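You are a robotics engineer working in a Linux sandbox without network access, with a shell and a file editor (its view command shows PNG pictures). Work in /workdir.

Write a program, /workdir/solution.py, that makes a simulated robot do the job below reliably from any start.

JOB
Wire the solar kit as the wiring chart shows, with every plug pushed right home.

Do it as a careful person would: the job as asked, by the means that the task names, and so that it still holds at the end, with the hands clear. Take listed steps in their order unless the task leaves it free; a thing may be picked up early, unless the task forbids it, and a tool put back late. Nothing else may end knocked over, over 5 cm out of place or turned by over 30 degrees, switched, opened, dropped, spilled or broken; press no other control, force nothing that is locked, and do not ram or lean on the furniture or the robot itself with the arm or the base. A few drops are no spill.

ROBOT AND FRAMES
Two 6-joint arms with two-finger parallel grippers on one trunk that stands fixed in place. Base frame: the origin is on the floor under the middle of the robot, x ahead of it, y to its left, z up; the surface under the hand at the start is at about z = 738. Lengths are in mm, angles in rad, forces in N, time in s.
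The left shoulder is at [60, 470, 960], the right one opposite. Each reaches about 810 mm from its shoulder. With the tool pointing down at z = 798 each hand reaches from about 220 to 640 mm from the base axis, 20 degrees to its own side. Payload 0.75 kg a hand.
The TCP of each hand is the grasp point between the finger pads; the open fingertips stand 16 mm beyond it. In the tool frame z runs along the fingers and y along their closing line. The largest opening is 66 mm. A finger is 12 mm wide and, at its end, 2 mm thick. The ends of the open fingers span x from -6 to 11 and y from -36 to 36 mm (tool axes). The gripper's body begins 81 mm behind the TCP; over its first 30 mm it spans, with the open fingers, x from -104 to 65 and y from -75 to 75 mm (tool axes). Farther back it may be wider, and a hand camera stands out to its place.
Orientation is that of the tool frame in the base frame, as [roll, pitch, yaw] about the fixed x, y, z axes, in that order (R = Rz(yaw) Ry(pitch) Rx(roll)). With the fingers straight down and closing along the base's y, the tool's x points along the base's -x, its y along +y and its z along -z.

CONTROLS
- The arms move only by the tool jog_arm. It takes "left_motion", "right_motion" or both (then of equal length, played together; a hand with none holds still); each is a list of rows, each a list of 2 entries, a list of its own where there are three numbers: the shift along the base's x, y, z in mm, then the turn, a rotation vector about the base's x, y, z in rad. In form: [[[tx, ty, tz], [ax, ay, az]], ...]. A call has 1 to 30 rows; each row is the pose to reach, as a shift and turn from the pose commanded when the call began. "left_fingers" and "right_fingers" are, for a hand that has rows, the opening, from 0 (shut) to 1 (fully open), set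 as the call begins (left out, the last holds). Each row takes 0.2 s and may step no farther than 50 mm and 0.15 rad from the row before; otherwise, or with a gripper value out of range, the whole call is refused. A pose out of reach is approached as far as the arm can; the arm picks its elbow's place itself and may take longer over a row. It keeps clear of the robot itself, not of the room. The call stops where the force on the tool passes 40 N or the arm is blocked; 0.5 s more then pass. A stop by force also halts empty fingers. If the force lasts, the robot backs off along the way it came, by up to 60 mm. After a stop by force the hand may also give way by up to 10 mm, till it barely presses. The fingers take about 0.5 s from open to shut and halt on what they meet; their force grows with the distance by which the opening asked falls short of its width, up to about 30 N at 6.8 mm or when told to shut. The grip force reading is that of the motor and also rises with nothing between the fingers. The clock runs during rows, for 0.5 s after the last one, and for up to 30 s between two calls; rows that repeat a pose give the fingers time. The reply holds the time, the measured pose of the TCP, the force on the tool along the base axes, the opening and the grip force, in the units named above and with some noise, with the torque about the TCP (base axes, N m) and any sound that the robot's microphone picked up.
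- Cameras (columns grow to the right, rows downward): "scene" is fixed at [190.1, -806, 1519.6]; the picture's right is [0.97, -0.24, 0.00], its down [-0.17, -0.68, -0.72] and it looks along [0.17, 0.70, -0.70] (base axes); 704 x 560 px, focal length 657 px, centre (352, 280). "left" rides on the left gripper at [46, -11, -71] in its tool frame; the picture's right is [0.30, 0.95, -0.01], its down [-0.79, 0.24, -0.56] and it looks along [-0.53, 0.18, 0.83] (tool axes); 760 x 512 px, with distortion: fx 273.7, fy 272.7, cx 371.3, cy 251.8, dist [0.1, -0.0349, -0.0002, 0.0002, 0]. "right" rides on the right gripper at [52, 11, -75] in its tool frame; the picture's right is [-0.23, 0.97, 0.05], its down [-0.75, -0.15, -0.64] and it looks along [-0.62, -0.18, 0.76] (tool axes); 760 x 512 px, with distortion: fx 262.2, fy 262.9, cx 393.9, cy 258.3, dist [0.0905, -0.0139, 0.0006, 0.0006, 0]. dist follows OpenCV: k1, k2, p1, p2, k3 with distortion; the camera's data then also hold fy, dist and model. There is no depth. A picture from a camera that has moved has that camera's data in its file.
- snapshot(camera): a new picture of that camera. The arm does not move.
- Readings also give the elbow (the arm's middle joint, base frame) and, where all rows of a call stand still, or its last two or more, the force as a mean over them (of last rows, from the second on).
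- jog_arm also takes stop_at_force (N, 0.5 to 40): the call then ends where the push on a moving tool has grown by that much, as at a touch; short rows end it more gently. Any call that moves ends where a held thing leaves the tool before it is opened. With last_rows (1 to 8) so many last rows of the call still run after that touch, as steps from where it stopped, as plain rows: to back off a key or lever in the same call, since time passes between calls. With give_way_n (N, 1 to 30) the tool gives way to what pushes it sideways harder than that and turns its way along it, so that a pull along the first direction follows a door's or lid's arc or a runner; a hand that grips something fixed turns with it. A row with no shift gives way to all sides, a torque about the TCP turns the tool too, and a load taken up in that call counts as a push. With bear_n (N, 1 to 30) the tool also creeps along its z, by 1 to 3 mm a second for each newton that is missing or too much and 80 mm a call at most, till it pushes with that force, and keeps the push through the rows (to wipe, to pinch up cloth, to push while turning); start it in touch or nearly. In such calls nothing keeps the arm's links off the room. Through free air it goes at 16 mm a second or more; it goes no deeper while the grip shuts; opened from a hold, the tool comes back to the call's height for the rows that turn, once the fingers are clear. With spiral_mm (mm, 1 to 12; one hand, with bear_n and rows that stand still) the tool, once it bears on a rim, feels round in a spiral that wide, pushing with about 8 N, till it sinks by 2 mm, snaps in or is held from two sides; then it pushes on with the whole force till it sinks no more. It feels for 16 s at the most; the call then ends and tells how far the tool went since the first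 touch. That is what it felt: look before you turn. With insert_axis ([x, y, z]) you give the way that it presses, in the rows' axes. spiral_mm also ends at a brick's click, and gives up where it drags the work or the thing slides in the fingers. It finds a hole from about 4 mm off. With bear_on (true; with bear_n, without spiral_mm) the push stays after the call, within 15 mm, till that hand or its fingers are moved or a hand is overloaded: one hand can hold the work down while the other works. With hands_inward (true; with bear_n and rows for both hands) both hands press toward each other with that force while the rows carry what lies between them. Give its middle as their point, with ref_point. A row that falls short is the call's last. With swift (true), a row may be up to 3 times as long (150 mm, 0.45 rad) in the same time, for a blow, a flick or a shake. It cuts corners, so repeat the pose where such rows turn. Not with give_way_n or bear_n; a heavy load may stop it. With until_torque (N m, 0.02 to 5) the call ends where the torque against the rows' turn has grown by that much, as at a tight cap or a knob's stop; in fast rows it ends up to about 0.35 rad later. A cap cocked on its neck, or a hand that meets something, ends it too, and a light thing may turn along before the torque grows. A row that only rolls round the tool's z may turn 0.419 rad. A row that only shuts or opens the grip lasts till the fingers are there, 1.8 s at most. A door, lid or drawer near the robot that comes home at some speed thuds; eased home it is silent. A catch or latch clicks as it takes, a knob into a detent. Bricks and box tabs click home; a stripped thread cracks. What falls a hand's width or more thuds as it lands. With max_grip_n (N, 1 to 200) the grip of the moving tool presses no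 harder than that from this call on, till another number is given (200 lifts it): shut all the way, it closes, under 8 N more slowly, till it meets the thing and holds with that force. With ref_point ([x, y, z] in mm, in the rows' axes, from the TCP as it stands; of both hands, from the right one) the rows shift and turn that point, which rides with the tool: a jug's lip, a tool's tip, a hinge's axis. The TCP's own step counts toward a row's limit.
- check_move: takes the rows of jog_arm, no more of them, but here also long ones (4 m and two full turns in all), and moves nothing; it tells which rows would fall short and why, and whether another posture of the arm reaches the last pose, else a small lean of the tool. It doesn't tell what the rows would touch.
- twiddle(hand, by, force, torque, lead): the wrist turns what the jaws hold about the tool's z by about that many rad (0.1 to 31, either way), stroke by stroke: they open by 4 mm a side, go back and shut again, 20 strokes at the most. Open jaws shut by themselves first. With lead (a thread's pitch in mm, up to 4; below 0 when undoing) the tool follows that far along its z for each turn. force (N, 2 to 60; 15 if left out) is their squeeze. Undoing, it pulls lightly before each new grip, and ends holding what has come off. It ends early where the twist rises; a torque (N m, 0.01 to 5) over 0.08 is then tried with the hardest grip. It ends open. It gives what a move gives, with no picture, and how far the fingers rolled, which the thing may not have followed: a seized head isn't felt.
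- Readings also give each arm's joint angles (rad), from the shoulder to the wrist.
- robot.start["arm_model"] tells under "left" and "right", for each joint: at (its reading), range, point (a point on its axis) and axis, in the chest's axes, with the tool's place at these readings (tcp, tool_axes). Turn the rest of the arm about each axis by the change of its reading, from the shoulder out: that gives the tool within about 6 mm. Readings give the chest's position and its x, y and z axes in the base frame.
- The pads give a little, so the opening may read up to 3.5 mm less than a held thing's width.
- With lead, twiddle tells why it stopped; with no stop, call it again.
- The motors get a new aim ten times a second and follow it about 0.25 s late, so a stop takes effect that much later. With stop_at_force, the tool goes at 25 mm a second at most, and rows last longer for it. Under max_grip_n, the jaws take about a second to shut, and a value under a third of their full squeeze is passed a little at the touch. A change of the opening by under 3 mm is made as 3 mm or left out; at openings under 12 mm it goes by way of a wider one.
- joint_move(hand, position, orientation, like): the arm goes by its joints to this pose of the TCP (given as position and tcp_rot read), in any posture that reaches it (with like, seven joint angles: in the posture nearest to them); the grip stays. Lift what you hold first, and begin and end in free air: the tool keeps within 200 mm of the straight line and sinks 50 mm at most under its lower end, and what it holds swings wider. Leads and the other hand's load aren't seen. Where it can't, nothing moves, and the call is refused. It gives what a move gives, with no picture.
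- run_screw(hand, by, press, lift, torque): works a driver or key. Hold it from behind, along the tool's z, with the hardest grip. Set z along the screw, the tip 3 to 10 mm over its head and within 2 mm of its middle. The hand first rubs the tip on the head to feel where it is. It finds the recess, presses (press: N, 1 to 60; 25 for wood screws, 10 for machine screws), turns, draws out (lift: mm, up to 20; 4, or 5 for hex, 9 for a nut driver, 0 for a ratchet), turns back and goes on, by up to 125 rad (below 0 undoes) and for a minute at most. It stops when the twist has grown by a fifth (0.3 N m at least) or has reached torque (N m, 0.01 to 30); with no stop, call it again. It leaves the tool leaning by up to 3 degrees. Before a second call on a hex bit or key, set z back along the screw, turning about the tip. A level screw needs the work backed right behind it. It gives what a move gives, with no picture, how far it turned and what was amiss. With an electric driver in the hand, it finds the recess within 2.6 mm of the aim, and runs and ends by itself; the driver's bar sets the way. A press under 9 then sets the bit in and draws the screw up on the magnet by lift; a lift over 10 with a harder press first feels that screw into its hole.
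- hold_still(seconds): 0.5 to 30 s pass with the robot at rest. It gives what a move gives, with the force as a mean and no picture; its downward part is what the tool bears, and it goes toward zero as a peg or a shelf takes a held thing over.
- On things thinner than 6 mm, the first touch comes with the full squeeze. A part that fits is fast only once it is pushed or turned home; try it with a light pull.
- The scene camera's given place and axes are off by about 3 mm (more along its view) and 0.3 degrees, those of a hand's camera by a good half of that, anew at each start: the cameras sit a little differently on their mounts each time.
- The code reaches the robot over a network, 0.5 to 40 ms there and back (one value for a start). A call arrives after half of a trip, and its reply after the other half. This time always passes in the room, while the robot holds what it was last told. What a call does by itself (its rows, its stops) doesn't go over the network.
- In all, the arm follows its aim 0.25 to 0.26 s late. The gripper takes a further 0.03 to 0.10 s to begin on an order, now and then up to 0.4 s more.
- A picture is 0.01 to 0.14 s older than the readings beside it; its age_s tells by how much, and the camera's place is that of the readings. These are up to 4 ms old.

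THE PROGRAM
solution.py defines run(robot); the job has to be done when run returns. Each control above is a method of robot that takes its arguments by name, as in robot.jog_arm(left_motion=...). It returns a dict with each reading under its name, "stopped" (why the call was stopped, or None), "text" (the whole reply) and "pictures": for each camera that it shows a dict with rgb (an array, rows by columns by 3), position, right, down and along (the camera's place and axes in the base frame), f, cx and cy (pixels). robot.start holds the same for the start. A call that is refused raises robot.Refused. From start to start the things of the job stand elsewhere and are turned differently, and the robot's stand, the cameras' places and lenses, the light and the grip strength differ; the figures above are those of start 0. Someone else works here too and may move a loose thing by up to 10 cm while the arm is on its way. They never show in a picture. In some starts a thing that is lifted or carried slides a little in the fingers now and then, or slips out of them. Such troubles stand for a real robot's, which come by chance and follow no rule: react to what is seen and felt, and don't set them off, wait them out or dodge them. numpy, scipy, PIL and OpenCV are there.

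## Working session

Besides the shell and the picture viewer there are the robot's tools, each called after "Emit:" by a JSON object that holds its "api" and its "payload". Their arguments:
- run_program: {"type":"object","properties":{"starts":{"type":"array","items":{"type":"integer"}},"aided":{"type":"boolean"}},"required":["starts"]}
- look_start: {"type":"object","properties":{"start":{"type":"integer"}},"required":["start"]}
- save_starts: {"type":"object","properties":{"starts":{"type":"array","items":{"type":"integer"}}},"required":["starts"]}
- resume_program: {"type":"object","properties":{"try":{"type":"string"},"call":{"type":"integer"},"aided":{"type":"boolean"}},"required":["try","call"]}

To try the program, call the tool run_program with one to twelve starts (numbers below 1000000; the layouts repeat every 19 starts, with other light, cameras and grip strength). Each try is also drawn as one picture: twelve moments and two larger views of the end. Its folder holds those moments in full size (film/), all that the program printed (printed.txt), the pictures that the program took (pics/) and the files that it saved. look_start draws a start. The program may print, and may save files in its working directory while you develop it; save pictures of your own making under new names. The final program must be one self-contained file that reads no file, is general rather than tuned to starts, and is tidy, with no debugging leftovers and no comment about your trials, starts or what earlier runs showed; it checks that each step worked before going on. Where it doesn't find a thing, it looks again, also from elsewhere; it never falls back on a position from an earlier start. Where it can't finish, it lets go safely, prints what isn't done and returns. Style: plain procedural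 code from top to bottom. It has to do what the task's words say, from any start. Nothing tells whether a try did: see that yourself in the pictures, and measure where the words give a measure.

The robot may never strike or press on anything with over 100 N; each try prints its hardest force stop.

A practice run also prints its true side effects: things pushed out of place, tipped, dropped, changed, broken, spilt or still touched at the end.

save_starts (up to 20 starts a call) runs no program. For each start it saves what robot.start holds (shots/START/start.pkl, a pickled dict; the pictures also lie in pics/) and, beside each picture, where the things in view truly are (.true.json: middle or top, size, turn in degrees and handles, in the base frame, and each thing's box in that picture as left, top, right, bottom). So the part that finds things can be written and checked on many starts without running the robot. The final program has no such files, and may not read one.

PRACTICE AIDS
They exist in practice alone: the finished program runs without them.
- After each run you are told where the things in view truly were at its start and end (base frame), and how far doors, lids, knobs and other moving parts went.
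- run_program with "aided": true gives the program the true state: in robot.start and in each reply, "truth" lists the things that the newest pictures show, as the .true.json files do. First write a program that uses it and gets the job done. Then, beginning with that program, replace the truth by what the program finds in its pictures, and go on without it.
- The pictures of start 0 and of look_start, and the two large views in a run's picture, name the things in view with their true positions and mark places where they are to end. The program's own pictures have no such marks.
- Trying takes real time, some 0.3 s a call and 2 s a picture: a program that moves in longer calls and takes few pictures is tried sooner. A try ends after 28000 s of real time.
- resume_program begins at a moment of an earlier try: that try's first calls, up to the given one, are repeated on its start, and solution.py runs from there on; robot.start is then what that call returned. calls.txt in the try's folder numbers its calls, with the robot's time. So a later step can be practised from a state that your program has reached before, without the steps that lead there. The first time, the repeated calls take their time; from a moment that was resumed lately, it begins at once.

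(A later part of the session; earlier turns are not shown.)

View /workdir/v/scene_a.jpg

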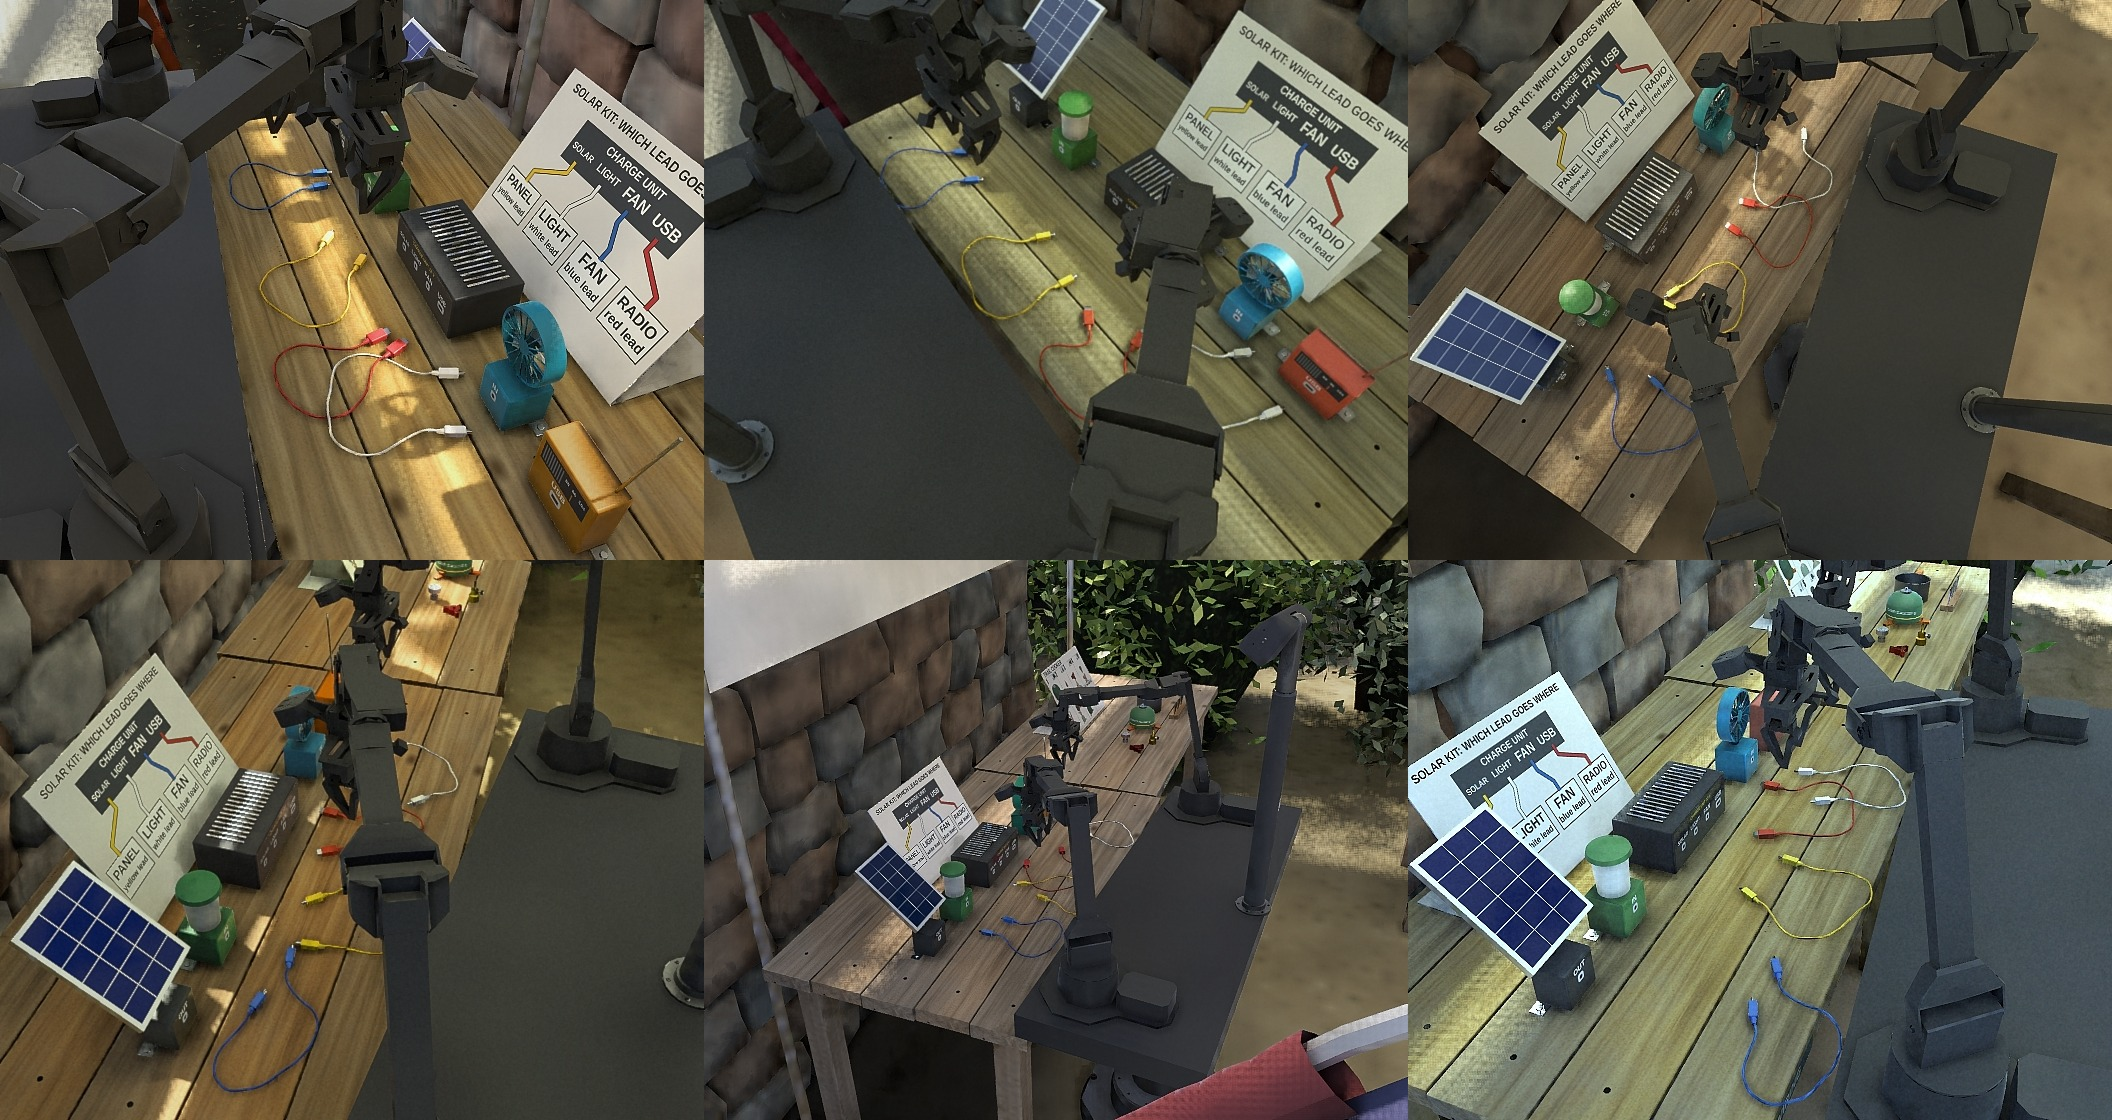

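View /workdir/v/scene_b.jpg

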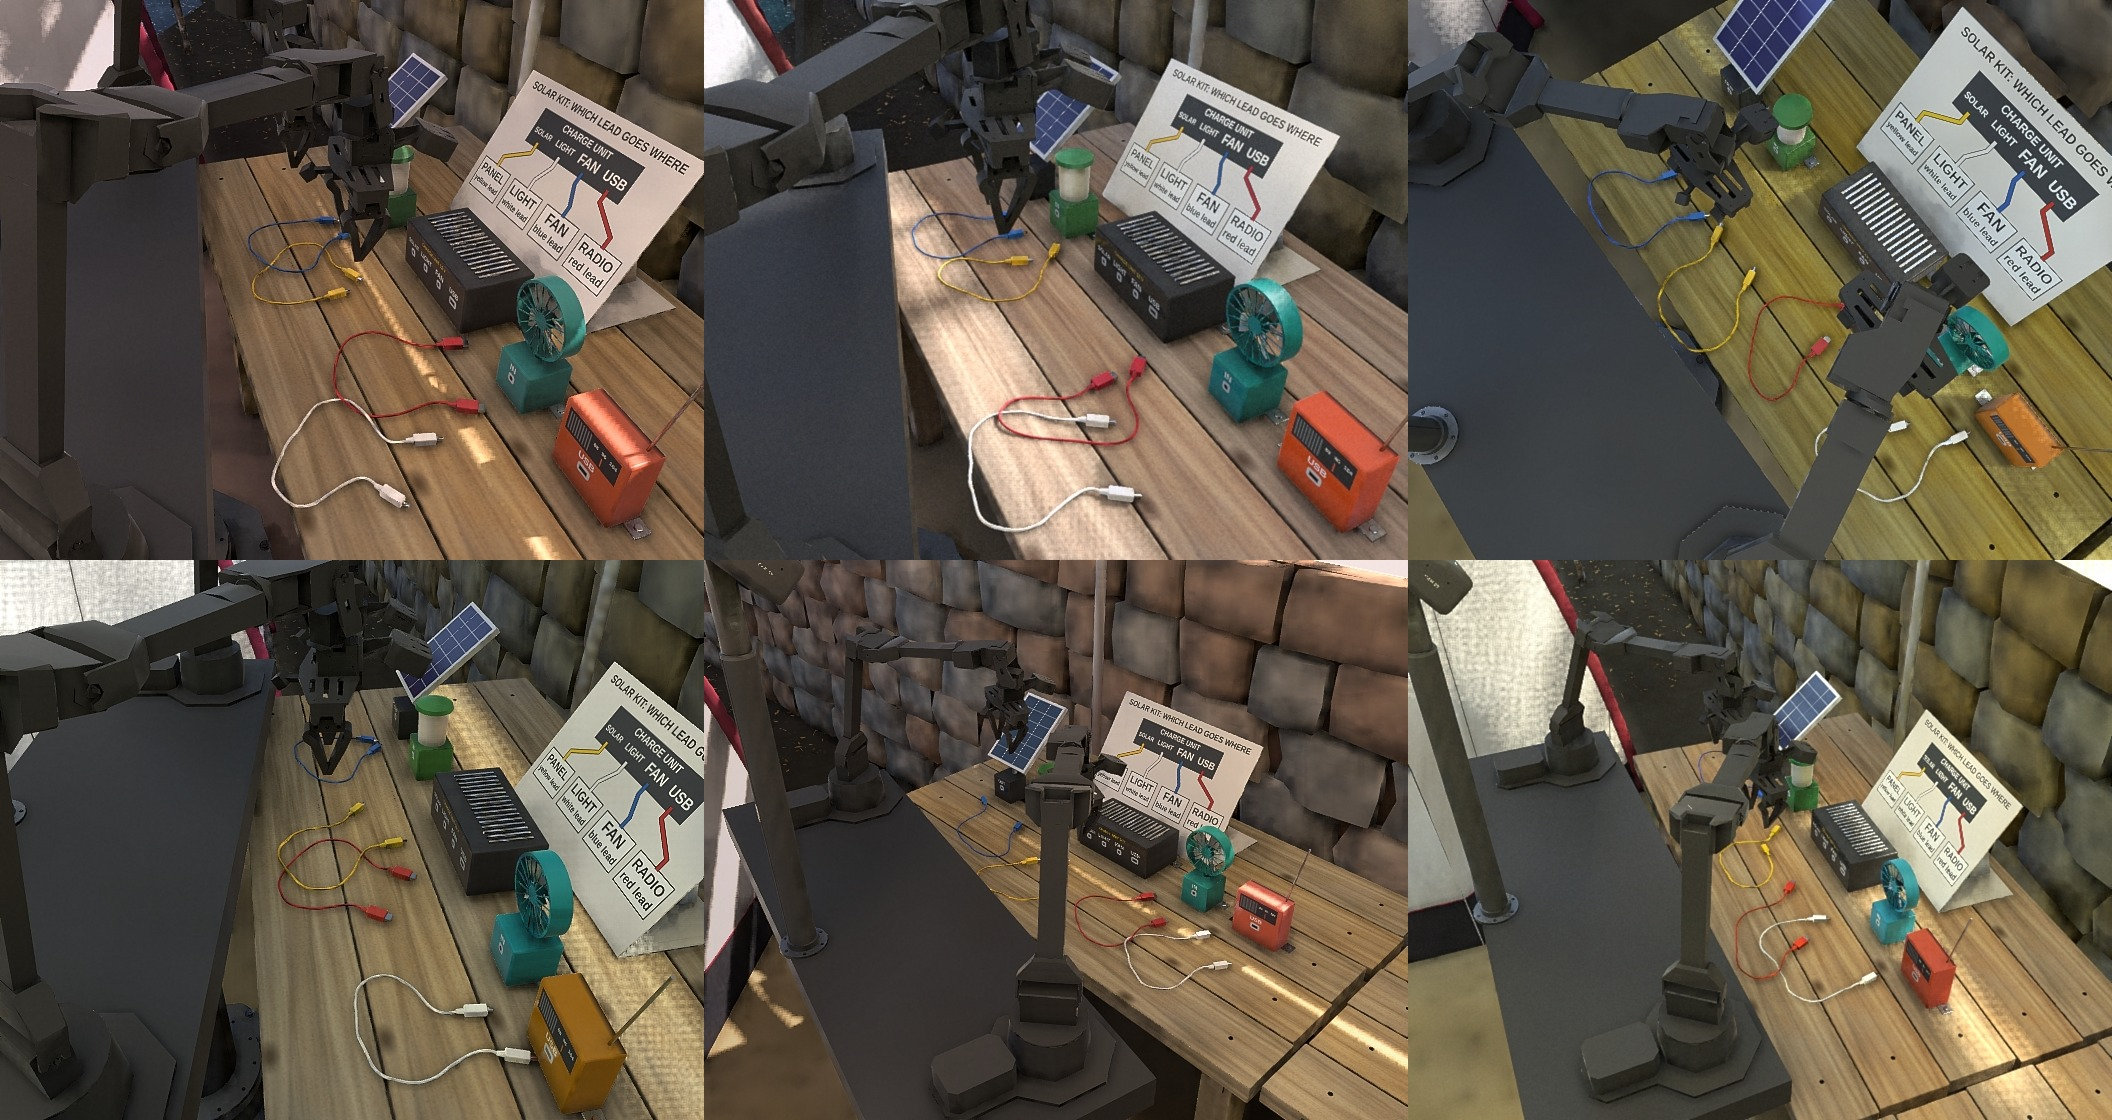

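View /workdir/v/scene_c.jpg

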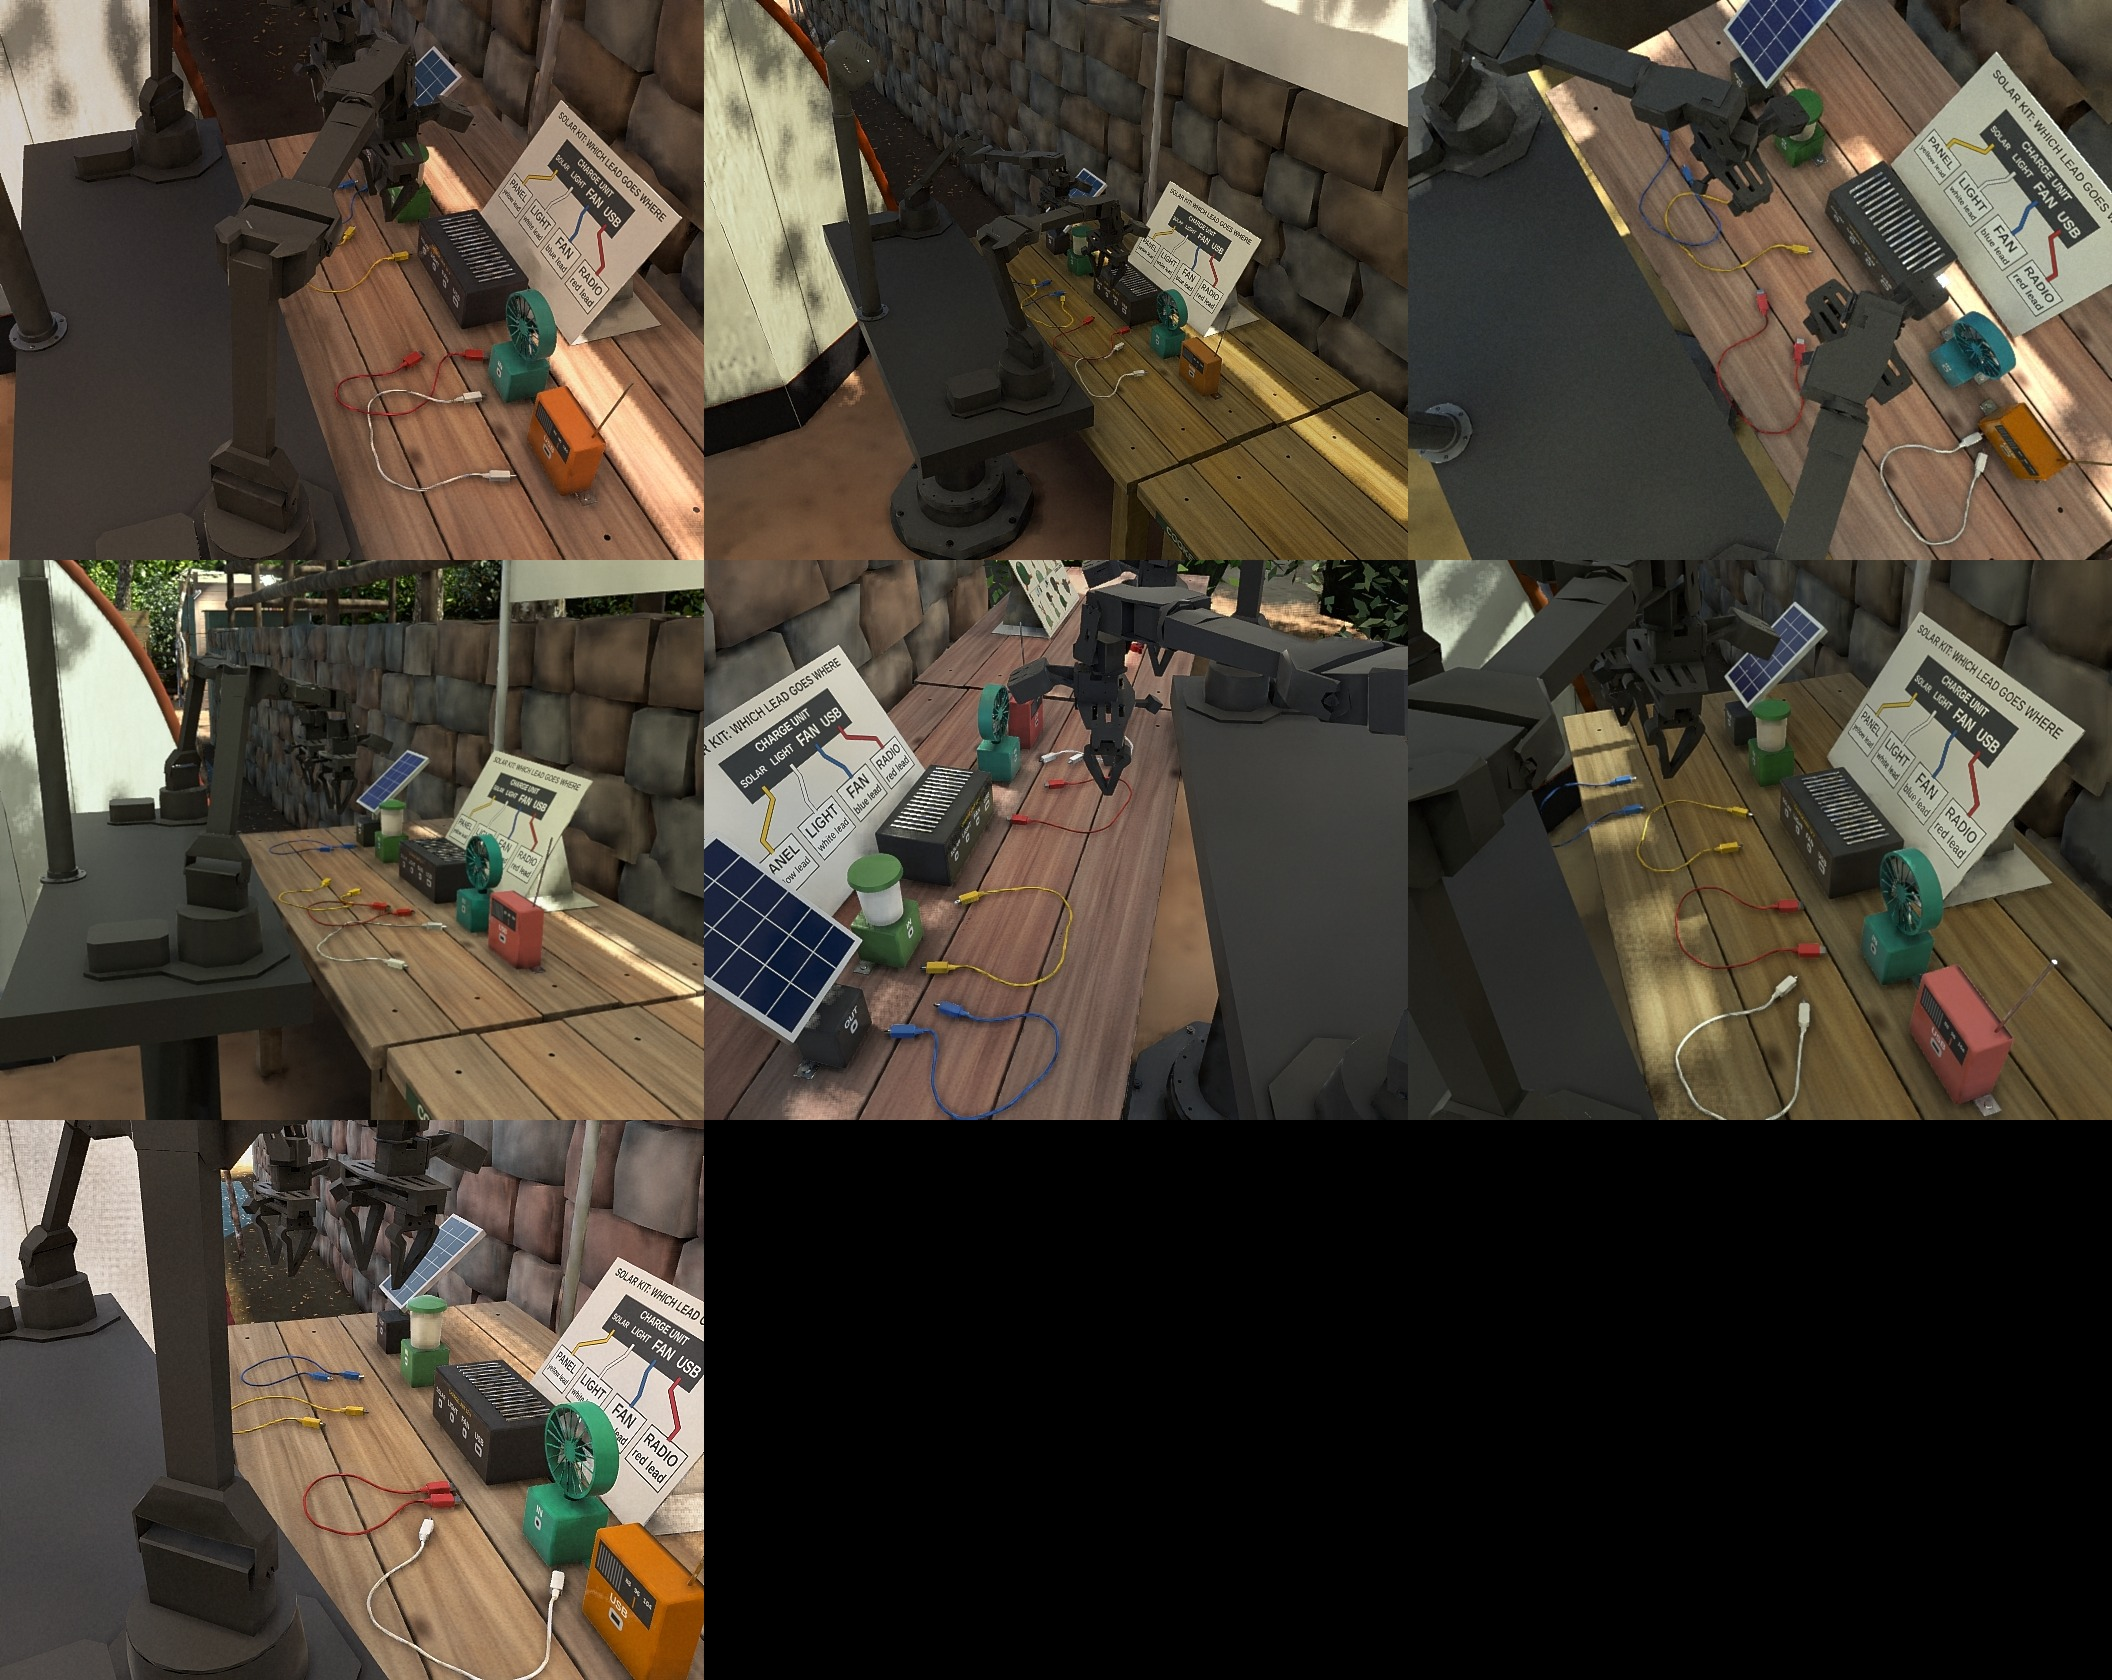

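```bash
cd /workdir; python3 -c "
import json,pickle,numpy as np
for i in range(19):
    seen={}
    for c in ('scene','left','right'):
        for t in json.load(open(f'shots/{i}/pics/000_{c}.true.json'))['things']:
            seen[(t['name'],tuple(t['centre']))]=t
    print(i)
    for k in sorted(seen):
        t=seen[k]
        if 'lead' not in t['name']: print('   ',{a:b for a,b in t.items() if a not in('box',)})
" | sed 's/\.0//g' | head -100
```

```text
0
    {'name': 'blue plug', 'centre': [385, 234, 744], 'size': [13, 12, 50], 'yaw': -87, 'tilt': 90, 'foot_top_z': [738, 750]}
    {'name': 'blue plug', 'centre': [394, 278, 744], 'size': [13, 12, 50], 'yaw': -96, 'tilt': 90, 'foot_top_z': [738, 750]}
    {'name': 'red plug', 'centre': [391, -168, 744], 'size': [18, 12, 49], 'yaw': -73, 'tilt': 90, 'foot_top_z': [738, 750]}
    {'name': 'red plug', 'centre': [414, -198, 744], 'size': [18, 12, 49], 'yaw': -61, 'tilt': 89, 'foot_top_z': [738, 750]}
    {'name': 'white plug', 'centre': [451, -357, 744], 'size': [13, 12, 50], 'yaw': -105, 'tilt': 90, 'foot_top_z': [738, 750]}
    {'name': 'white plug', 'centre': [476, -261, 744], 'size': [13, 12, 50], 'yaw': -105, 'tilt': 90, 'foot_top_z': [738, 750]}
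    {'name': 'yellow plug', 'centre': [366, 77, 744], 'size': [13, 12, 50], 'yaw': -40, 'tilt': 90, 'foot_top_z': [738, 750]}
    {'name': 'yellow plug', 'centre': [409, 4, 744], 'size': [13, 12, 50], 'yaw': -39, 'tilt': 90, 'foot_top_z': [738, 750]}
1
    {'name': 'blue plug', 'centre': [351, 331, 748], 'size': [13, 12, 50], 'yaw': -119, 'tilt': 90, 'foot_top_z': [742, 754]}
    {'name': 'blue plug', 'centre': [373, 411, 748], 'size': [13, 12, 50], 'yaw': -130, 'tilt': 90, 'foot_top_z': [742, 754]}
    {'name': 'red plug', 'centre': [359, -73, 748], 'size': [18, 12, 49], 'yaw': -33, 'tilt': 90, 'foot_top_z': [742, 754]}
    {'name': 'red plug', 'centre': [405, -158, 748], 'size': [18, 12, 49], 'yaw': -70, 'tilt': 90, 'foot_top_z': [742, 754]}
    {'name': 'white plug', 'centre': [502, -384, 748], 'size': [13, 12, 50], 'yaw': -103, 'tilt': 90, 'foot_top_z': [742, 754]}
    {'name': 'white plug', 'centre': [537, -279, 748], 'size': [13, 12, 50], 'yaw': -118, 'tilt': 90, 'foot_top_z': [742, 754]}
    {'name': 'yellow plug', 'centre': [370, 14, 748], 'size': [13, 12, 50], 'yaw': -93, 'tilt': 90, 'foot_top_z': [742, 754]}
    {'name': 'yellow plug', 'centre': [392, 124, 748], 'size': [13, 12, 50], 'yaw': -111, 'tilt': 90, 'foot_top_z': [742, 754]}
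2
    {'name': 'blue plug', 'centre': [452, 166, 752], 'size': [13, 12, 50], 'yaw': -111, 'tilt': 90, 'foot_top_z': [746, 758]}
    {'name': 'blue plug', 'centre': [554, 184, 752], 'size': [13, 12, 50], 'yaw': -139, 'tilt': 90, 'foot_top_z': [746, 758]}
    {'name': 'red plug', 'centre': [394, -296, 753], 'size': [18, 12, 49], 'yaw': -85, 'tilt': 89, 'foot_top_z': [746, 759]}
    {'name': 'red plug', 'centre': [404, -221, 752], 'size': [18, 12, 49], 'yaw': -105, 'tilt': 90, 'foot_top_z': [746, 758]}
    {'name': 'white plug', 'centre': [323, -508, 752], 'size': [13, 12, 50], 'yaw': -160, 'tilt': 90, 'foot_top_z': [746, 758]}
    {'name': 'white plug', 'centre': [422, -441, 752], 'size': [13, 12, 50], 'yaw': -168, 'tilt': 90, 'foot_top_z': [746, 758]}
    {'name': 'yellow plug', 'centre': [487, -3, 752], 'size': [13, 12, 50], 'yaw': -99, 'tilt': 90, 'foot_top_z': [746, 758]}
    {'name': 'yellow plug', 'centre': [489, -37, 752], 'size': [13, 12, 50], 'yaw': -35, 'tilt': 90, 'foot_top_z': [746, 758]}
3
    {'name': 'blue plug', 'centre': [389, 116, 747], 'size': [13, 12, 50], 'yaw': -163, 'tilt': 90, 'foot_top_z': [741, 753]}
    {'name': 'blue plug', 'centre': [398, 214, 747], 'size': [13, 12, 50], 'yaw': 175, 'tilt': 90, 'foot_top_z': [741, 753]}
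    {'name': 'red plug', 'centre': [428, -135, 747], 'size': [18, 12, 49], 'yaw': -55, 'tilt': 90, 'foot_top_z': [741, 753]}
    {'name': 'red plug', 'centre': [468, -234, 747], 'size': [18, 12, 49], 'yaw': -88, 'tilt': 90, 'foot_top_z': [741, 753]}
    {'name': 'white plug', 'centre': [322, -334, 747], 'size': [13, 12, 50], 'yaw': -40, 'tilt': 90, 'foot_top_z': [741, 753]}
    {'name': 'white plug', 'centre': [466, -338, 747], 'size': [13, 12, 50], 'yaw': -19, 'tilt': 90, 'foot_top_z': [741, 753]}
    {'name': 'yellow plug', 'centre': [369, 82, 747], 'size': [13, 12, 50], 'yaw': -77, 'tilt': 90, 'foot_top_z': [741, 753]}
    {'name': 'yellow plug', 'centre': [404, -15, 747], 'size': [13, 12, 50], 'yaw': -42, 'tilt': 90, 'foot_top_z': [741, 753]}
4
    {'name': 'blue plug', 'centre': [402, 192, 743], 'size': [13, 12, 50], 'yaw': -92, 'tilt': 90, 'foot_top_z': [737, 749]}
    {'name': 'blue plug', 'centre': [428, 266, 743], 'size': [13, 12, 50], 'yaw': -86, 'tilt': 90, 'foot_top_z': [737, 749]}
    {'name': 'red plug', 'centre': [418, -202, 743], 'size': [18, 12, 49], 'yaw': -148, 'tilt': 90, 'foot_top_z': [737, 749]}
    {'name': 'red plug', 'centre': [484, -88, 743], 'size': [18, 12, 49], 'yaw': -160, 'tilt': 90, 'foot_top_z': [737, 749]}
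    {'name': 'white plug', 'centre': [382, -330, 743], 'size': [13, 12, 50], 'yaw': -109, 'tilt': 90, 'foot_top_z': [737, 749]}
    {'name': 'white plug', 'centre': [468, -403, 743], 'size': [13, 12, 50], 'yaw': -106, 'tilt': 90, 'foot_top_z': [737, 749]}
    {'name': 'yellow plug', 'centre': [364, 59, 743], 'size': [13, 12, 50], 'yaw': -98, 'tilt': 90, 'foot_top_z': [737, 749]}
    {'name': 'yellow plug', 'centre': [448, 17, 743], 'size': [13, 12, 50], 'yaw': -57, 'tilt': 90, 'foot_top_z': [737, 749]}
5
    {'name': 'blue plug', 'centre': [313, 242, 738], 'size': [13, 12, 50], 'yaw': -153, 'tilt': 90, 'foot_top_z': [732, 744]}
    {'name': 'blue plug', 'centre': [322, 332, 738], 'size': [13, 12, 50], 'yaw': -161, 'tilt': 90, 'foot_top_z': [732, 744]}
    {'name': 'red plug', 'centre': [423, -86, 738], 'size': [18, 12, 49], 'yaw': -72, 'tilt': 90, 'foot_top_z': [732, 744]}
    {'name': 'red plug', 'centre': [459, -253, 738], 'size': [18, 12, 49], 'yaw': -96, 'tilt': 90, 'foot_top_z': [732, 744]}
    {'name': 'white plug', 'centre': [347, -228, 738], 'size': [13, 12, 50], 'yaw': -65, 'tilt': 89, 'foot_top_z': [732, 744]}
    {'name': 'white plug', 'centre': [407, -327, 738], 'size': [13, 12, 50], 'yaw': -79, 'tilt': 90, 'foot_top_z': [732, 744]}
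    {'name': 'yellow plug', 'centre': [359, -21, 738], 'size': [13, 12, 50], 'yaw': -101, 'tilt': 90, 'foot_top_z': [732, 744]}
    {'name': 'yellow plug', 'centre': [402, 91, 738], 'size': [13, 12, 50], 'yaw': -123, 'tilt': 90, 'foot_top_z': [732, 744]}
6
    {'name': 'blue plug', 'centre': [418, 264, 748], 'size': [13, 12, 50], 'yaw': -106, 'tilt': 90, 'foot_top_z': [742, 754]}
    {'name': 'blue plug', 'centre': [443, 206, 748], 'size': [13, 12, 50], 'yaw': -56, 'tilt': 89, 'foot_top_z': [742, 754]}
    {'name': 'red plug', 'centre': [519, -258, 748], 'size': [18, 12, 49], 'yaw': -112, 'tilt': 90, 'foot_top_z': [742, 754]}
    {'name': 'red plug', 'centre': [542, -134, 748], 'size': [18, 12, 49], 'yaw': -98, 'tilt': 90, 'foot_top_z': [742, 754]}
    {'name': 'white plug', 'centre': [383, -373, 748], 'size': [13, 12, 50], 'yaw': -139, 'tilt': 90, 'foot_top_z': [742, 754]}
    {'name': 'white plug', 'centre': [446, -301, 748], 'size': [13, 12, 50], 'yaw': -98, 'tilt': 90, 'foot_top_z': [742, 754]}
    {'name': 'yellow plug', 'centre': [393, 26, 748], 'size': [13, 12, 50], 'yaw': -76, 'tilt': 90, 'foot_top_z': [742, 754]}
    {'name': 'yellow plug', 'centre': [430, 74, 748], 'size': [13, 12, 50], 'yaw': -146, 'tilt': 90, 'foot_top_z': [742, 754]}
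7
    {'name': 'blue plug', 'centre': [396, 271, 743], 'size': [13, 12, 50], 'yaw': -85, 'tilt': 90, 'foot_top_z': [737, 749]}
    {'name': 'blue plug', 'centre': [396, 342, 743], 'size': [13, 12, 50], 'yaw': -92, 'tilt': 90, 'foot_top_z': [737, 749]}
    {'name': 'red plug', 'centre': [443, -135, 743], 'size': [18, 12, 49], 'yaw': -71, 'tilt': 90, 'foot_top_z': [737, 749]}
    {'name': 'red plug', 'centre': [500, -120, 743], 'size': [18, 12, 49], 'yaw': -34, 'tilt': 90, 'foot_top_z': [737, 749]}
    {'name': 'white plug', 'centre': [411, -319, 743], 'size': [13, 12, 50], 'yaw': -112, 'tilt': 90, 'foot_top_z': [737, 749]}
    {'name': 'white plug', 'centre': [416, -203, 743], 'size': [13, 12, 50], 'yaw': -110, 'tilt': 90, 'foot_top_z': [737, 749]}
    {'name': 'wiring chart', 'centre': [742, 210, 866], 'size': [408, 187, 258], 'yaw': -74, 'tilt': 0, 'foot_top_z': [737, 995]}
    {'name': 'yellow plug', 'centre': [387, 185, 743], 'size': [13, 12, 50], 'yaw': -100, 'tilt': 90, 'foot_top_z': [737, 749]}
    {'name': 'yellow plug', 'centre': [454, 202, 743], 'size': [13, 12, 50], 'yaw': -29, 'tilt': 90, 'foot_top_z': [737, 749]}
8
    {'name': 'blue plug', 'centre': [361, 85, 738], 'size': [13, 12, 50], 'yaw': -118, 'tilt': 90, 'foot_top_z': [732, 744]}
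    {'name': 'blue plug', 'centre': [369, 190, 738], 'size': [13, 12, 50], 'yaw': -106, 'tilt': 90, 'foot_top_z': [732, 744]}
    {'name': 'red plug', 'centre': [389, -256, 738], 'size': [18, 12, 49], 'yaw': -83, 'tilt': 90, 'foot_top_z': [732, 744]}
    {'name': 'red plug', 'centre': [479, -232, 738], 'size': [18, 12, 49], 'yaw': -141, 'tilt': 90, 'foot_top_z': [732, 744]}
    {'name': 'white plug', 'centre': [409, -447, 738], 'size': [13, 12, 50], 'yaw': -113, 'tilt': 90, 'foot_top_z': [732, 744]}
    {'name': 'white plug', 'centre': [481, -526, 738], 'size': [13, 12, 50], 'yaw': -103, 'tilt': 90, 'foot_top_z': [732, 744]}
    {'name': 'yellow plug', 'centre': [366, -75, 738], 'size': [13, 12, 50], 'yaw': -64, 'tilt': 90, 'foot_top_z': [732, 744]}
    {'name': 'yellow plug', 'centre': [371, 33, 738], 'size': [13, 12, 50], 'yaw': -60, 'tilt': 90, 'foot_top_z': [732, 744]}
9
    {'name': 'blue plug', 'centre': [384, 389, 745], 'size': [13, 12, 50], 'yaw': -105, 'tilt': 90, 'foot_top_z': [739, 751]}
    {'name': 'blue plug', 'centre': [399, 349, 745], 'size': [13, 12, 50], 'yaw': -39, 'tilt': 90, 'foot_top_z': [739, 751]}
    {'name': 'red plug', 'centre': [383, -126, 745], 'size': [18, 12, 49], 'yaw': -116, 'tilt': 90, 'foot_top_z': [739, 751]}
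    {'name': 'red plug', 'centre': [427, -36, 745], 'size': [18, 12, 49], 'yaw': -116, 'tilt': 90, 'foot_top_z': [739, 751]}
    {'name': 'white plug', 'centre': [502, -300, 745], 'size': [13, 12, 50], 'yaw': -88, 'tilt': 90, 'foot_top_z': [739, 751]}
    {'name': 'white plug', 'centre': [542, -366, 745], 'size': [13, 12, 50], 'yaw': -100, 'tilt': 90, 'foot_top_z': [739, 751]}
    {'name': 'yellow plug', 'centre': [356, 138, 745], 'size': [13, 12, 50], 'yaw': -37, 'tilt': 90, 'foot_top_z': [739, 751]}
    {'name': 'yellow plug', 'centre': [418, 40, 745], 'size': [13, 12, 50], 'yaw': -73, 'tilt': 89, 'foot_top_z': [739, 751]}
10
    {'name': 'blue plug', 'centre': [402, 464, 739], 'size': [13, 12, 50], 'yaw': -19, 'tilt': 90, 'foot_top_z': [733, 745]}
    {'name': 'blue plug', 'centre': [417, 297, 739], 'size': [13, 12, 50], 'yaw': -52, 'tilt': 90, 'foot_top_z': [733, 745]}
    {'name': 'red plug', 'centre': [491, -208, 740], 'size': [18, 12, 49], 'yaw': -95, 'tilt': 87, 'foot_top_z': [733, 747]}
    {'name': 'red plug', 'centre': [525, -119, 739], 'size': [18, 12, 49], 'yaw': -107, 'tilt': 90, 'foot_top_z': [733, 745]}
    {'name': 'white plug', 'centre': [516, -381, 739], 'size': [13, 12, 50], 'yaw': -109, 'tilt': 90, 'foot_top_z': [733, 745]}
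    {'name': 'white plug', 'centre': [548, -288, 739], 'size': [13, 12, 50], 'yaw': -106, 'tilt': 90, 'foot_top_z': [733, 745]}
    {'name': 'yellow plug', 'centre': [371, 142, 739], 'size': [13, 12, 50], 'yaw': -106, 'tilt': 90, 'foot_top_z': [733, 745]}
    {'name': 'yellow plug', 'centre': [431, 87, 739], 'size': [13, 12, 50], 'yaw': -64, 'tilt': 90, 'foot_top_z': [733, 745]}
```

```bash
cd /workdir; python3 -c "
import json,pickle,numpy as np
from scipy.spatial.transform import Rotation as Ro
np.set_printoptions(precision=3,suppress=True,linewidth=200)
for i in range(19):
    d=pickle.load(open(f'shots/{i}/start.pkl','rb'))
    for h in ('left','right'):
        p=d['pictures'][h]; R=Ro.from_euler('xyz',d[h+'_tcp_rot']).as_matrix()
        print(i,h,d[h+'_position'],(R.T@(p['position']-d[h+'_position'])).round(1),R.T@p['along'],R.T@p['right'],p['f'],p['rgb'].shape)
    p=d['pictures']['scene']; print('   scene',p['position'],p['f'])
"
```

```text
0 left [287.3, 37.0, 1037.5] [ 45.7 -10.2 -71. ] [-0.535  0.177  0.826] [ 0.301  0.954 -0.009] 273.7 (512, 760, 3)
0 right [339.0, -245.2, 1099.3] [ 51.2  11.9 -74. ] [-0.618 -0.184  0.764] [-0.23   0.972  0.048] 262.2 (512, 760, 3)
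   scene [ 190.1 -806.  1519.6] 656.9
1 left [264.8, 118.5, 1089.5] [ 54.9  -8.4 -72. ] [-0.603  0.2    0.772] [ 0.301  0.953 -0.012] 242.3 (512, 760, 3)
1 right [370.7, -190.6, 988.4] [ 42.5  14.7 -69.3] [-0.557 -0.196  0.807] [-0.267  0.962  0.05 ] 226.0 (512, 760, 3)
   scene [  36.7 -444.8 1666.9] 576.3
2 left [348.6, 47.9, 991.6] [ 51.1 -15.3 -70.9] [-0.637  0.183  0.749] [ 0.249  0.968 -0.024] 212.5 (512, 760, 3)
2 right [371.3, -322.1, 1061.3] [ 51.6  12.4 -72.1] [-0.555 -0.098  0.826] [-0.217  0.976 -0.03 ] 223.7 (512, 760, 3)
   scene [ 240.3   92.3 1831.3] 480.7
3 left [286.6, 40.0, 1067.2] [ 53.6 -10.2 -71.3] [-0.514  0.17   0.841] [ 0.241  0.969 -0.048] 254.8 (512, 760, 3)
3 right [432.7, -388.5, 1012.9] [ 49.7  13.3 -74.8] [-0.646 -0.105  0.756] [-0.279  0.954 -0.106] 258.0 (512, 760, 3)
   scene [  -7.8  792.5 1752.3] 769.3
4 left [333.1, 118.2, 984.5] [ 48.  -10.7 -69.5] [-0.614  0.105  0.782] [0.258 0.963 0.073] 209.7 (512, 760, 3)
4 right [441.7, -295.7, 1008.3] [ 43.3  16.7 -72.1] [-0.602 -0.164  0.781] [-0.292  0.956 -0.023] 260.7 (512, 760, 3)
   scene [-412.  1691.8 1972.9] 769.3
5 left [341.2, 93.1, 1026.6] [ 50.   -7.3 -74.2] [-0.566  0.115  0.816] [0.308 0.948 0.081] 333.6 (512, 760, 3)
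5 right [319.6, -150.6, 1025.3] [ 46.5  15.9 -70.1] [-0.604 -0.091  0.791] [-0.257  0.963 -0.085] 267.6 (512, 760, 3)
   scene [ 104.  1038.8 1572.2] 769.3
6 left [340.5, 93.7, 987.2] [ 49.2 -13.5 -73.1] [-0.57   0.226  0.79 ] [ 0.336  0.941 -0.027] 250.2 (512, 760, 3)
6 right [381.2, -169.0, 988.8] [ 45.4   8.8 -72.2] [-0.568 -0.161  0.807] [-0.216  0.976  0.042] 258.2 (512, 760, 3)
   scene [ 239.3 -809.1 1406.3] 634.1
7 left [383.1, 165.8, 983.8] [ 51.1 -12.7 -72.7] [-0.571  0.195  0.797] [ 0.32   0.947 -0.003] 225.0 (512, 760, 3)
7 right [305.7, -178.6, 1070.6] [ 45.5  16.6 -69.3] [-0.561 -0.194  0.805] [-0.276  0.96   0.039] 263.2 (512, 760, 3)
   scene [ 225.9 -785.8 1417.8] 676.8
8 left [351.9, -0.1, 976.0] [ 43.5 -15.  -69.8] [-0.63   0.127  0.766] [0.203 0.979 0.005] 296.2 (512, 760, 3)
8 right [380.6, -332.4, 1080.0] [ 47.    8.5 -74.1] [-0.504 -0.161  0.848] [-0.31   0.951 -0.004] 251.6 (512, 760, 3)
   scene [ 186.8 -348.7 1812.6] 600.5
9 left [326.7, 134.0, 985.7] [ 49.2 -14.4 -68.9] [-0.642  0.114  0.758] [0.239 0.97  0.057] 231.6 (512, 760, 3)
9 right [323.9, -139.3, 1036.8] [ 47.4   7.3 -72.3] [-0.553 -0.085  0.829] [-0.196  0.98  -0.03 ] 308.3 (512, 760, 3)
   scene [ 342.6 -789.3 1423.8] 631.0
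10 left [318.0, 156.5, 1070.0] [ 50.5 -12.1 -69.3] [-0.57   0.167  0.805] [ 0.248  0.968 -0.025] 253.9 (512, 760, 3)
10 right [336.8, -102.9, 979.3] [ 44.1  17.2 -73.5] [-0.594 -0.098  0.798] [-0.292  0.951 -0.101] 237.1 (512, 760, 3)
   scene [ -375.9 -1214.2  1807.3] 769.3
11 left [338.2, 101.1, 1032.9] [ 51.6 -10.6 -69.5] [-0.6    0.15   0.786] [ 0.218  0.976 -0.02 ] 252.8 (512, 760, 3)
11 right [322.7, -143.7, 1023.5] [ 54.5  12.7 -74. ] [-0.565 -0.202  0.8  ] [-0.213  0.972  0.095] 232.5 (512, 760, 3)
   scene [ -166.5 -1252.8  1943.7] 769.3
12 left [319.9, 152.3, 1061.0] [ 48.2 -13.5 -71. ] [-0.629  0.146  0.764] [0.302 0.951 0.067] 246.1 (512, 760, 3)
12 right [314.6, -161.2, 1101.5] [ 49.   15.7 -75. ] [-0.535 -0.083  0.841] [-0.271  0.959 -0.078] 222.8 (512, 760, 3)
   scene [  25.2 -981.6 1713. ] 769.3
13 left [351.8, 10.5, 975.9] [ 48.7  -7.2 -71.4] [-0.628  0.13   0.767] [ 0.202  0.979 -0.   ] 278.2 (512, 760, 3)
13 right [313.2, -383.7, 1029.8] [ 45.2   9.5 -72.1] [-0.61  -0.168  0.775] [-0.187  0.98   0.066] 253.2 (512, 760, 3)
   scene [ -479.5 -1836.6  2014.2] 769.3
14 left [347.9, 57.1, 1000.0] [ 50.  -19.  -72.3] [-0.533  0.08   0.843] [0.162 0.987 0.009] 254.1 (512, 760, 3)
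14 right [347.3, -232.0, 1032.5] [ 44.8  13.3 -73.5] [-0.642 -0.127  0.756] [-0.189  0.982  0.005] 300.3 (512, 760, 3)
   scene [ 185.1 -295.  1827.5] 620.6
15 left [332.8, 118.4, 984.6] [ 48.7 -14.4 -71.1] [-0.531  0.094  0.842] [0.253 0.966 0.052] 280.4 (512, 760, 3)
15 right [327.3, -131.1, 985.3] [ 51.   13.9 -69.9] [-0.588 -0.2    0.784] [-0.237  0.969  0.069] 249.6 (512, 760, 3)
   scene [  -29.5 -1581.1  1311.1] 769.3
16 left [334.8, 112.3, 1002.6] [ 47.8 -17.7 -73.4] [-0.618  0.202  0.76 ] [ 0.288  0.958 -0.021] 248.8 (512, 760, 3)
16 right [267.1, -109.8, 1070.2] [ 45.2  11.8 -69.1] [-0.561 -0.092  0.823] [-0.16   0.987  0.001] 217.8 (512, 760, 3)
   scene [ 348.6  766.8 1396.3] 613.7
17 left [328.0, 130.6, 982.5] [ 46.3 -10.4 -68.8] [-0.613  0.14   0.778] [0.292 0.954 0.059] 259.6 (512, 760, 3)
17 right [296.6, -193.8, 1089.8] [ 46.8  10.1 -74.1] [-0.628 -0.21   0.75 ] [-0.255  0.965  0.057] 290.3 (512, 760, 3)
   scene [ 122.4 -758.8 1438.8] 645.3
18 left [348.2, 59.5, 1012.3] [ 47.9 -11.4 -74.3] [-0.642  0.105  0.76 ] [ 0.156  0.988 -0.005] 313.9 (512, 760, 3)
18 right [354.0, -222.8, 1066.6] [ 44.6  16.2 -71.3] [-0.652 -0.126  0.748] [-0.244  0.969 -0.049] 238.6 (512, 760, 3)
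   scene [ -29.4 -860.6 1273. ] 687.9
```

```bash
cd /workdir; mkdir -p dev; cat > dev/util.py <<'EOF'
import json,pickle,numpy as np,cv2
from scipy.spatial.transform import Rotation as Ro
np.set_printoptions(precision=3,suppress=True,linewidth=200)
def camR(p): return np.array([p['right'],p['down'],p['along']],float).T
def K(p): return np.array([[p['f'],0,p['cx']],[0,p.get('fy',p['f']),p['cy']],[0,0,1.]])
def D(p): return np.array(p.get('dist',[0]*5),float)
def rays(p,uv):
    n=cv2.undistortPointsIter(np.array(uv,float).reshape(-1,1,2),K(p),D(p),None,None,(3,30,1e-6)).reshape(-1,2)
    return np.c_[n,np.ones(len(n))]@camR(p).T
def onz(p,uv,z):
    r=rays(p,uv); o=np.array(p['position']); return o+r*((z-o[2])/r[:,2:3])
def proj(p,X):
    X=(np.array(X,float).reshape(-1,3)-p['position'])@camR(p)
    return cv2.projectPoints(X,np.zeros(3),np.zeros(3),K(p),D(p))[0].reshape(-1,2)
def start(i): return pickle.load(open(f'/workdir/shots/{i}/start.pkl','rb'))
def truth(i):
    seen={}
    for c in ('scene','left','right'):
        for t in json.load(open(f'/workdir/shots/{i}/pics/000_{c}.true.json'))['things']:
            seen[(t['name'],tuple(t['centre']))]=t
    return [seen[k] for k in sorted(seen)]
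def sheet(ims,n,path,q=90):
    ims=list(ims)
    while len(ims)%n: ims.append(np.zeros_like(ims[0]))
    cv2.imwrite(path,np.vstack([np.hstack(ims[i:i+n]) for i in range(0,len(ims),n)]),[1,q])
EOF
cd dev; python3 -c "
from util import *
d=start(0);p=d['pictures']['scene']
print(onz(p,[(403,245),(413,263),(426,283),(440,306),(494,398),(556,497)],770))
print(onz(p,[(448,339),(398,256),(503,429),(579,553)],738))
ims=[]
for i in range(19):
    d=start(i);p=d['pictures']['scene']
    z=[t for t in truth(i) if 'plug' in t['name']][0]['foot_top_z'][0]
    ys,xs=np.meshgrid(np.arange(650,-650,-2.),np.arange(750,150,-2.))
    uv=proj(p,np.c_[xs.ravel(),ys.ravel(),np.full(xs.size,z+32)]).astype(np.float32).reshape(*xs.shape,2)
    im=cv2.remap(p['rgb'][...,::-1],uv,None,1)
    for x in range(200,800,100): cv2.line(im,(0,(750-x)//2),(650,(750-x)//2),(255,255,255) if x==500 else (120,120,120),1)
    for y in range(-600,700,100): cv2.line(im,((650-y)//2,0),((650-y)//2,300),(255,255,255) if y==0 else (120,120,120),1)
    cv2.putText(im,str(i),(5,25),0,1,(0,255,255),2)
    ims.append(im)
sheet(ims,3,'../v/ortho.jpg')
"
```

```text
[[ 482.382    4.833  770.   ]
 [ 485.157  -43.163  770.   ]
 [ 491.043  -94.077  770.   ]
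 [ 495.924 -148.483  770.   ]
 [ 509.802 -332.381  770.   ]
 [ 526.017 -487.262  770.   ]]
[[ 497.372 -190.726  738.   ]
 [ 477.53    13.263  738.   ]
 [ 515.216 -363.621  738.   ]
 [ 534.29  -546.002  738.   ]]
```

View /workdir/v/ortho.jpg

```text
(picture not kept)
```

```bash
cd /workdir; cat > dev/base0.py <<'EOF'
import numpy as np, pickle, time
from scipy.spatial.transform import Rotation as Ro
S={'log':[]}
def note(r,tag=''):
    S['r']=r
    d={k:v for k,v in r.items() if k!='pictures'}
    d['tag']=tag
    d['pictures']={c:dict(p) for c,p in r.get('pictures',{}).items()}
    S['log'].append(d)
    return r
def pose(h):
    return np.array(S['r'][h+'_position']),Ro.from_euler('xyz',S['r'][h+'_tcp_rot']).as_matrix()
def tool(yaw,tilt):
    return Ro.from_euler('z',yaw,degrees=True).as_matrix()@Ro.from_euler('y',-tilt,degrees=True).as_matrix()@np.diag([-1.,1,-1])
def move(robot,h,p,R,step=40,tag='',**kw):
    p0,R0=pose(h)
    d=np.array(p)-p0; w=Ro.from_matrix(R@R0.T).as_rotvec()
    n=int(max(np.linalg.norm(d)/step,np.linalg.norm(w)/.14))+1
    rows=[[(d*(i+1)/n).tolist(),(w*(i+1)/n).tolist()] for i in range(n)]
    r=note(robot.jog_arm(**{h+'_motion':rows},**kw),tag)
    p1,R1=pose(h)
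    print(tag,h,np.round(p,1),'err',(p1-p).round(1),np.degrees(Ro.from_matrix(R1@R.T).as_rotvec()).round(1),'F',r[h+'_force'],r['stopped'],list(r['pictures']),r['time'])
    return r
def snap(robot,c,tag=''):
    r=robot.snapshot(camera=c)
    old=S['r']; note(r,tag); S['r']={**old,**r}
    return r
def dump():
    pickle.dump(S['log'],open('log.pkl','wb'))
EOF
cat dev/base0.py > solution.py; cat >> solution.py <<'EOF'
def run(robot):
    note(robot.start)
    try:
        r=move(robot,'right',[380,-330,900],tool(0,35)); print(r['text'])
        r=snap(robot,'right'); print(r['text'], list(r))
        move(robot,'right',[440,-330,800],tool(0,35)); snap(robot,'right')
        move(robot,'right',[460,-487,790],tool(0,45)); snap(robot,'right')
        move(robot,'right',[440,-148,790],tool(0,45)); snap(robot,'right')
        move(robot,'right',[391,-168,790],tool(17,35)); snap(robot,'right')
        move(robot,'left',[380,170,900],tool(0,35)); snap(robot,'left')
        move(robot,'left',[420,150,790],tool(0,40)); snap(robot,'left')
        move(robot,'left',[410,330,790],tool(0,40)); snap(robot,'left')
        snap(robot,'scene')
    finally:
        dump()
EOF
```

```text
(no output)
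```

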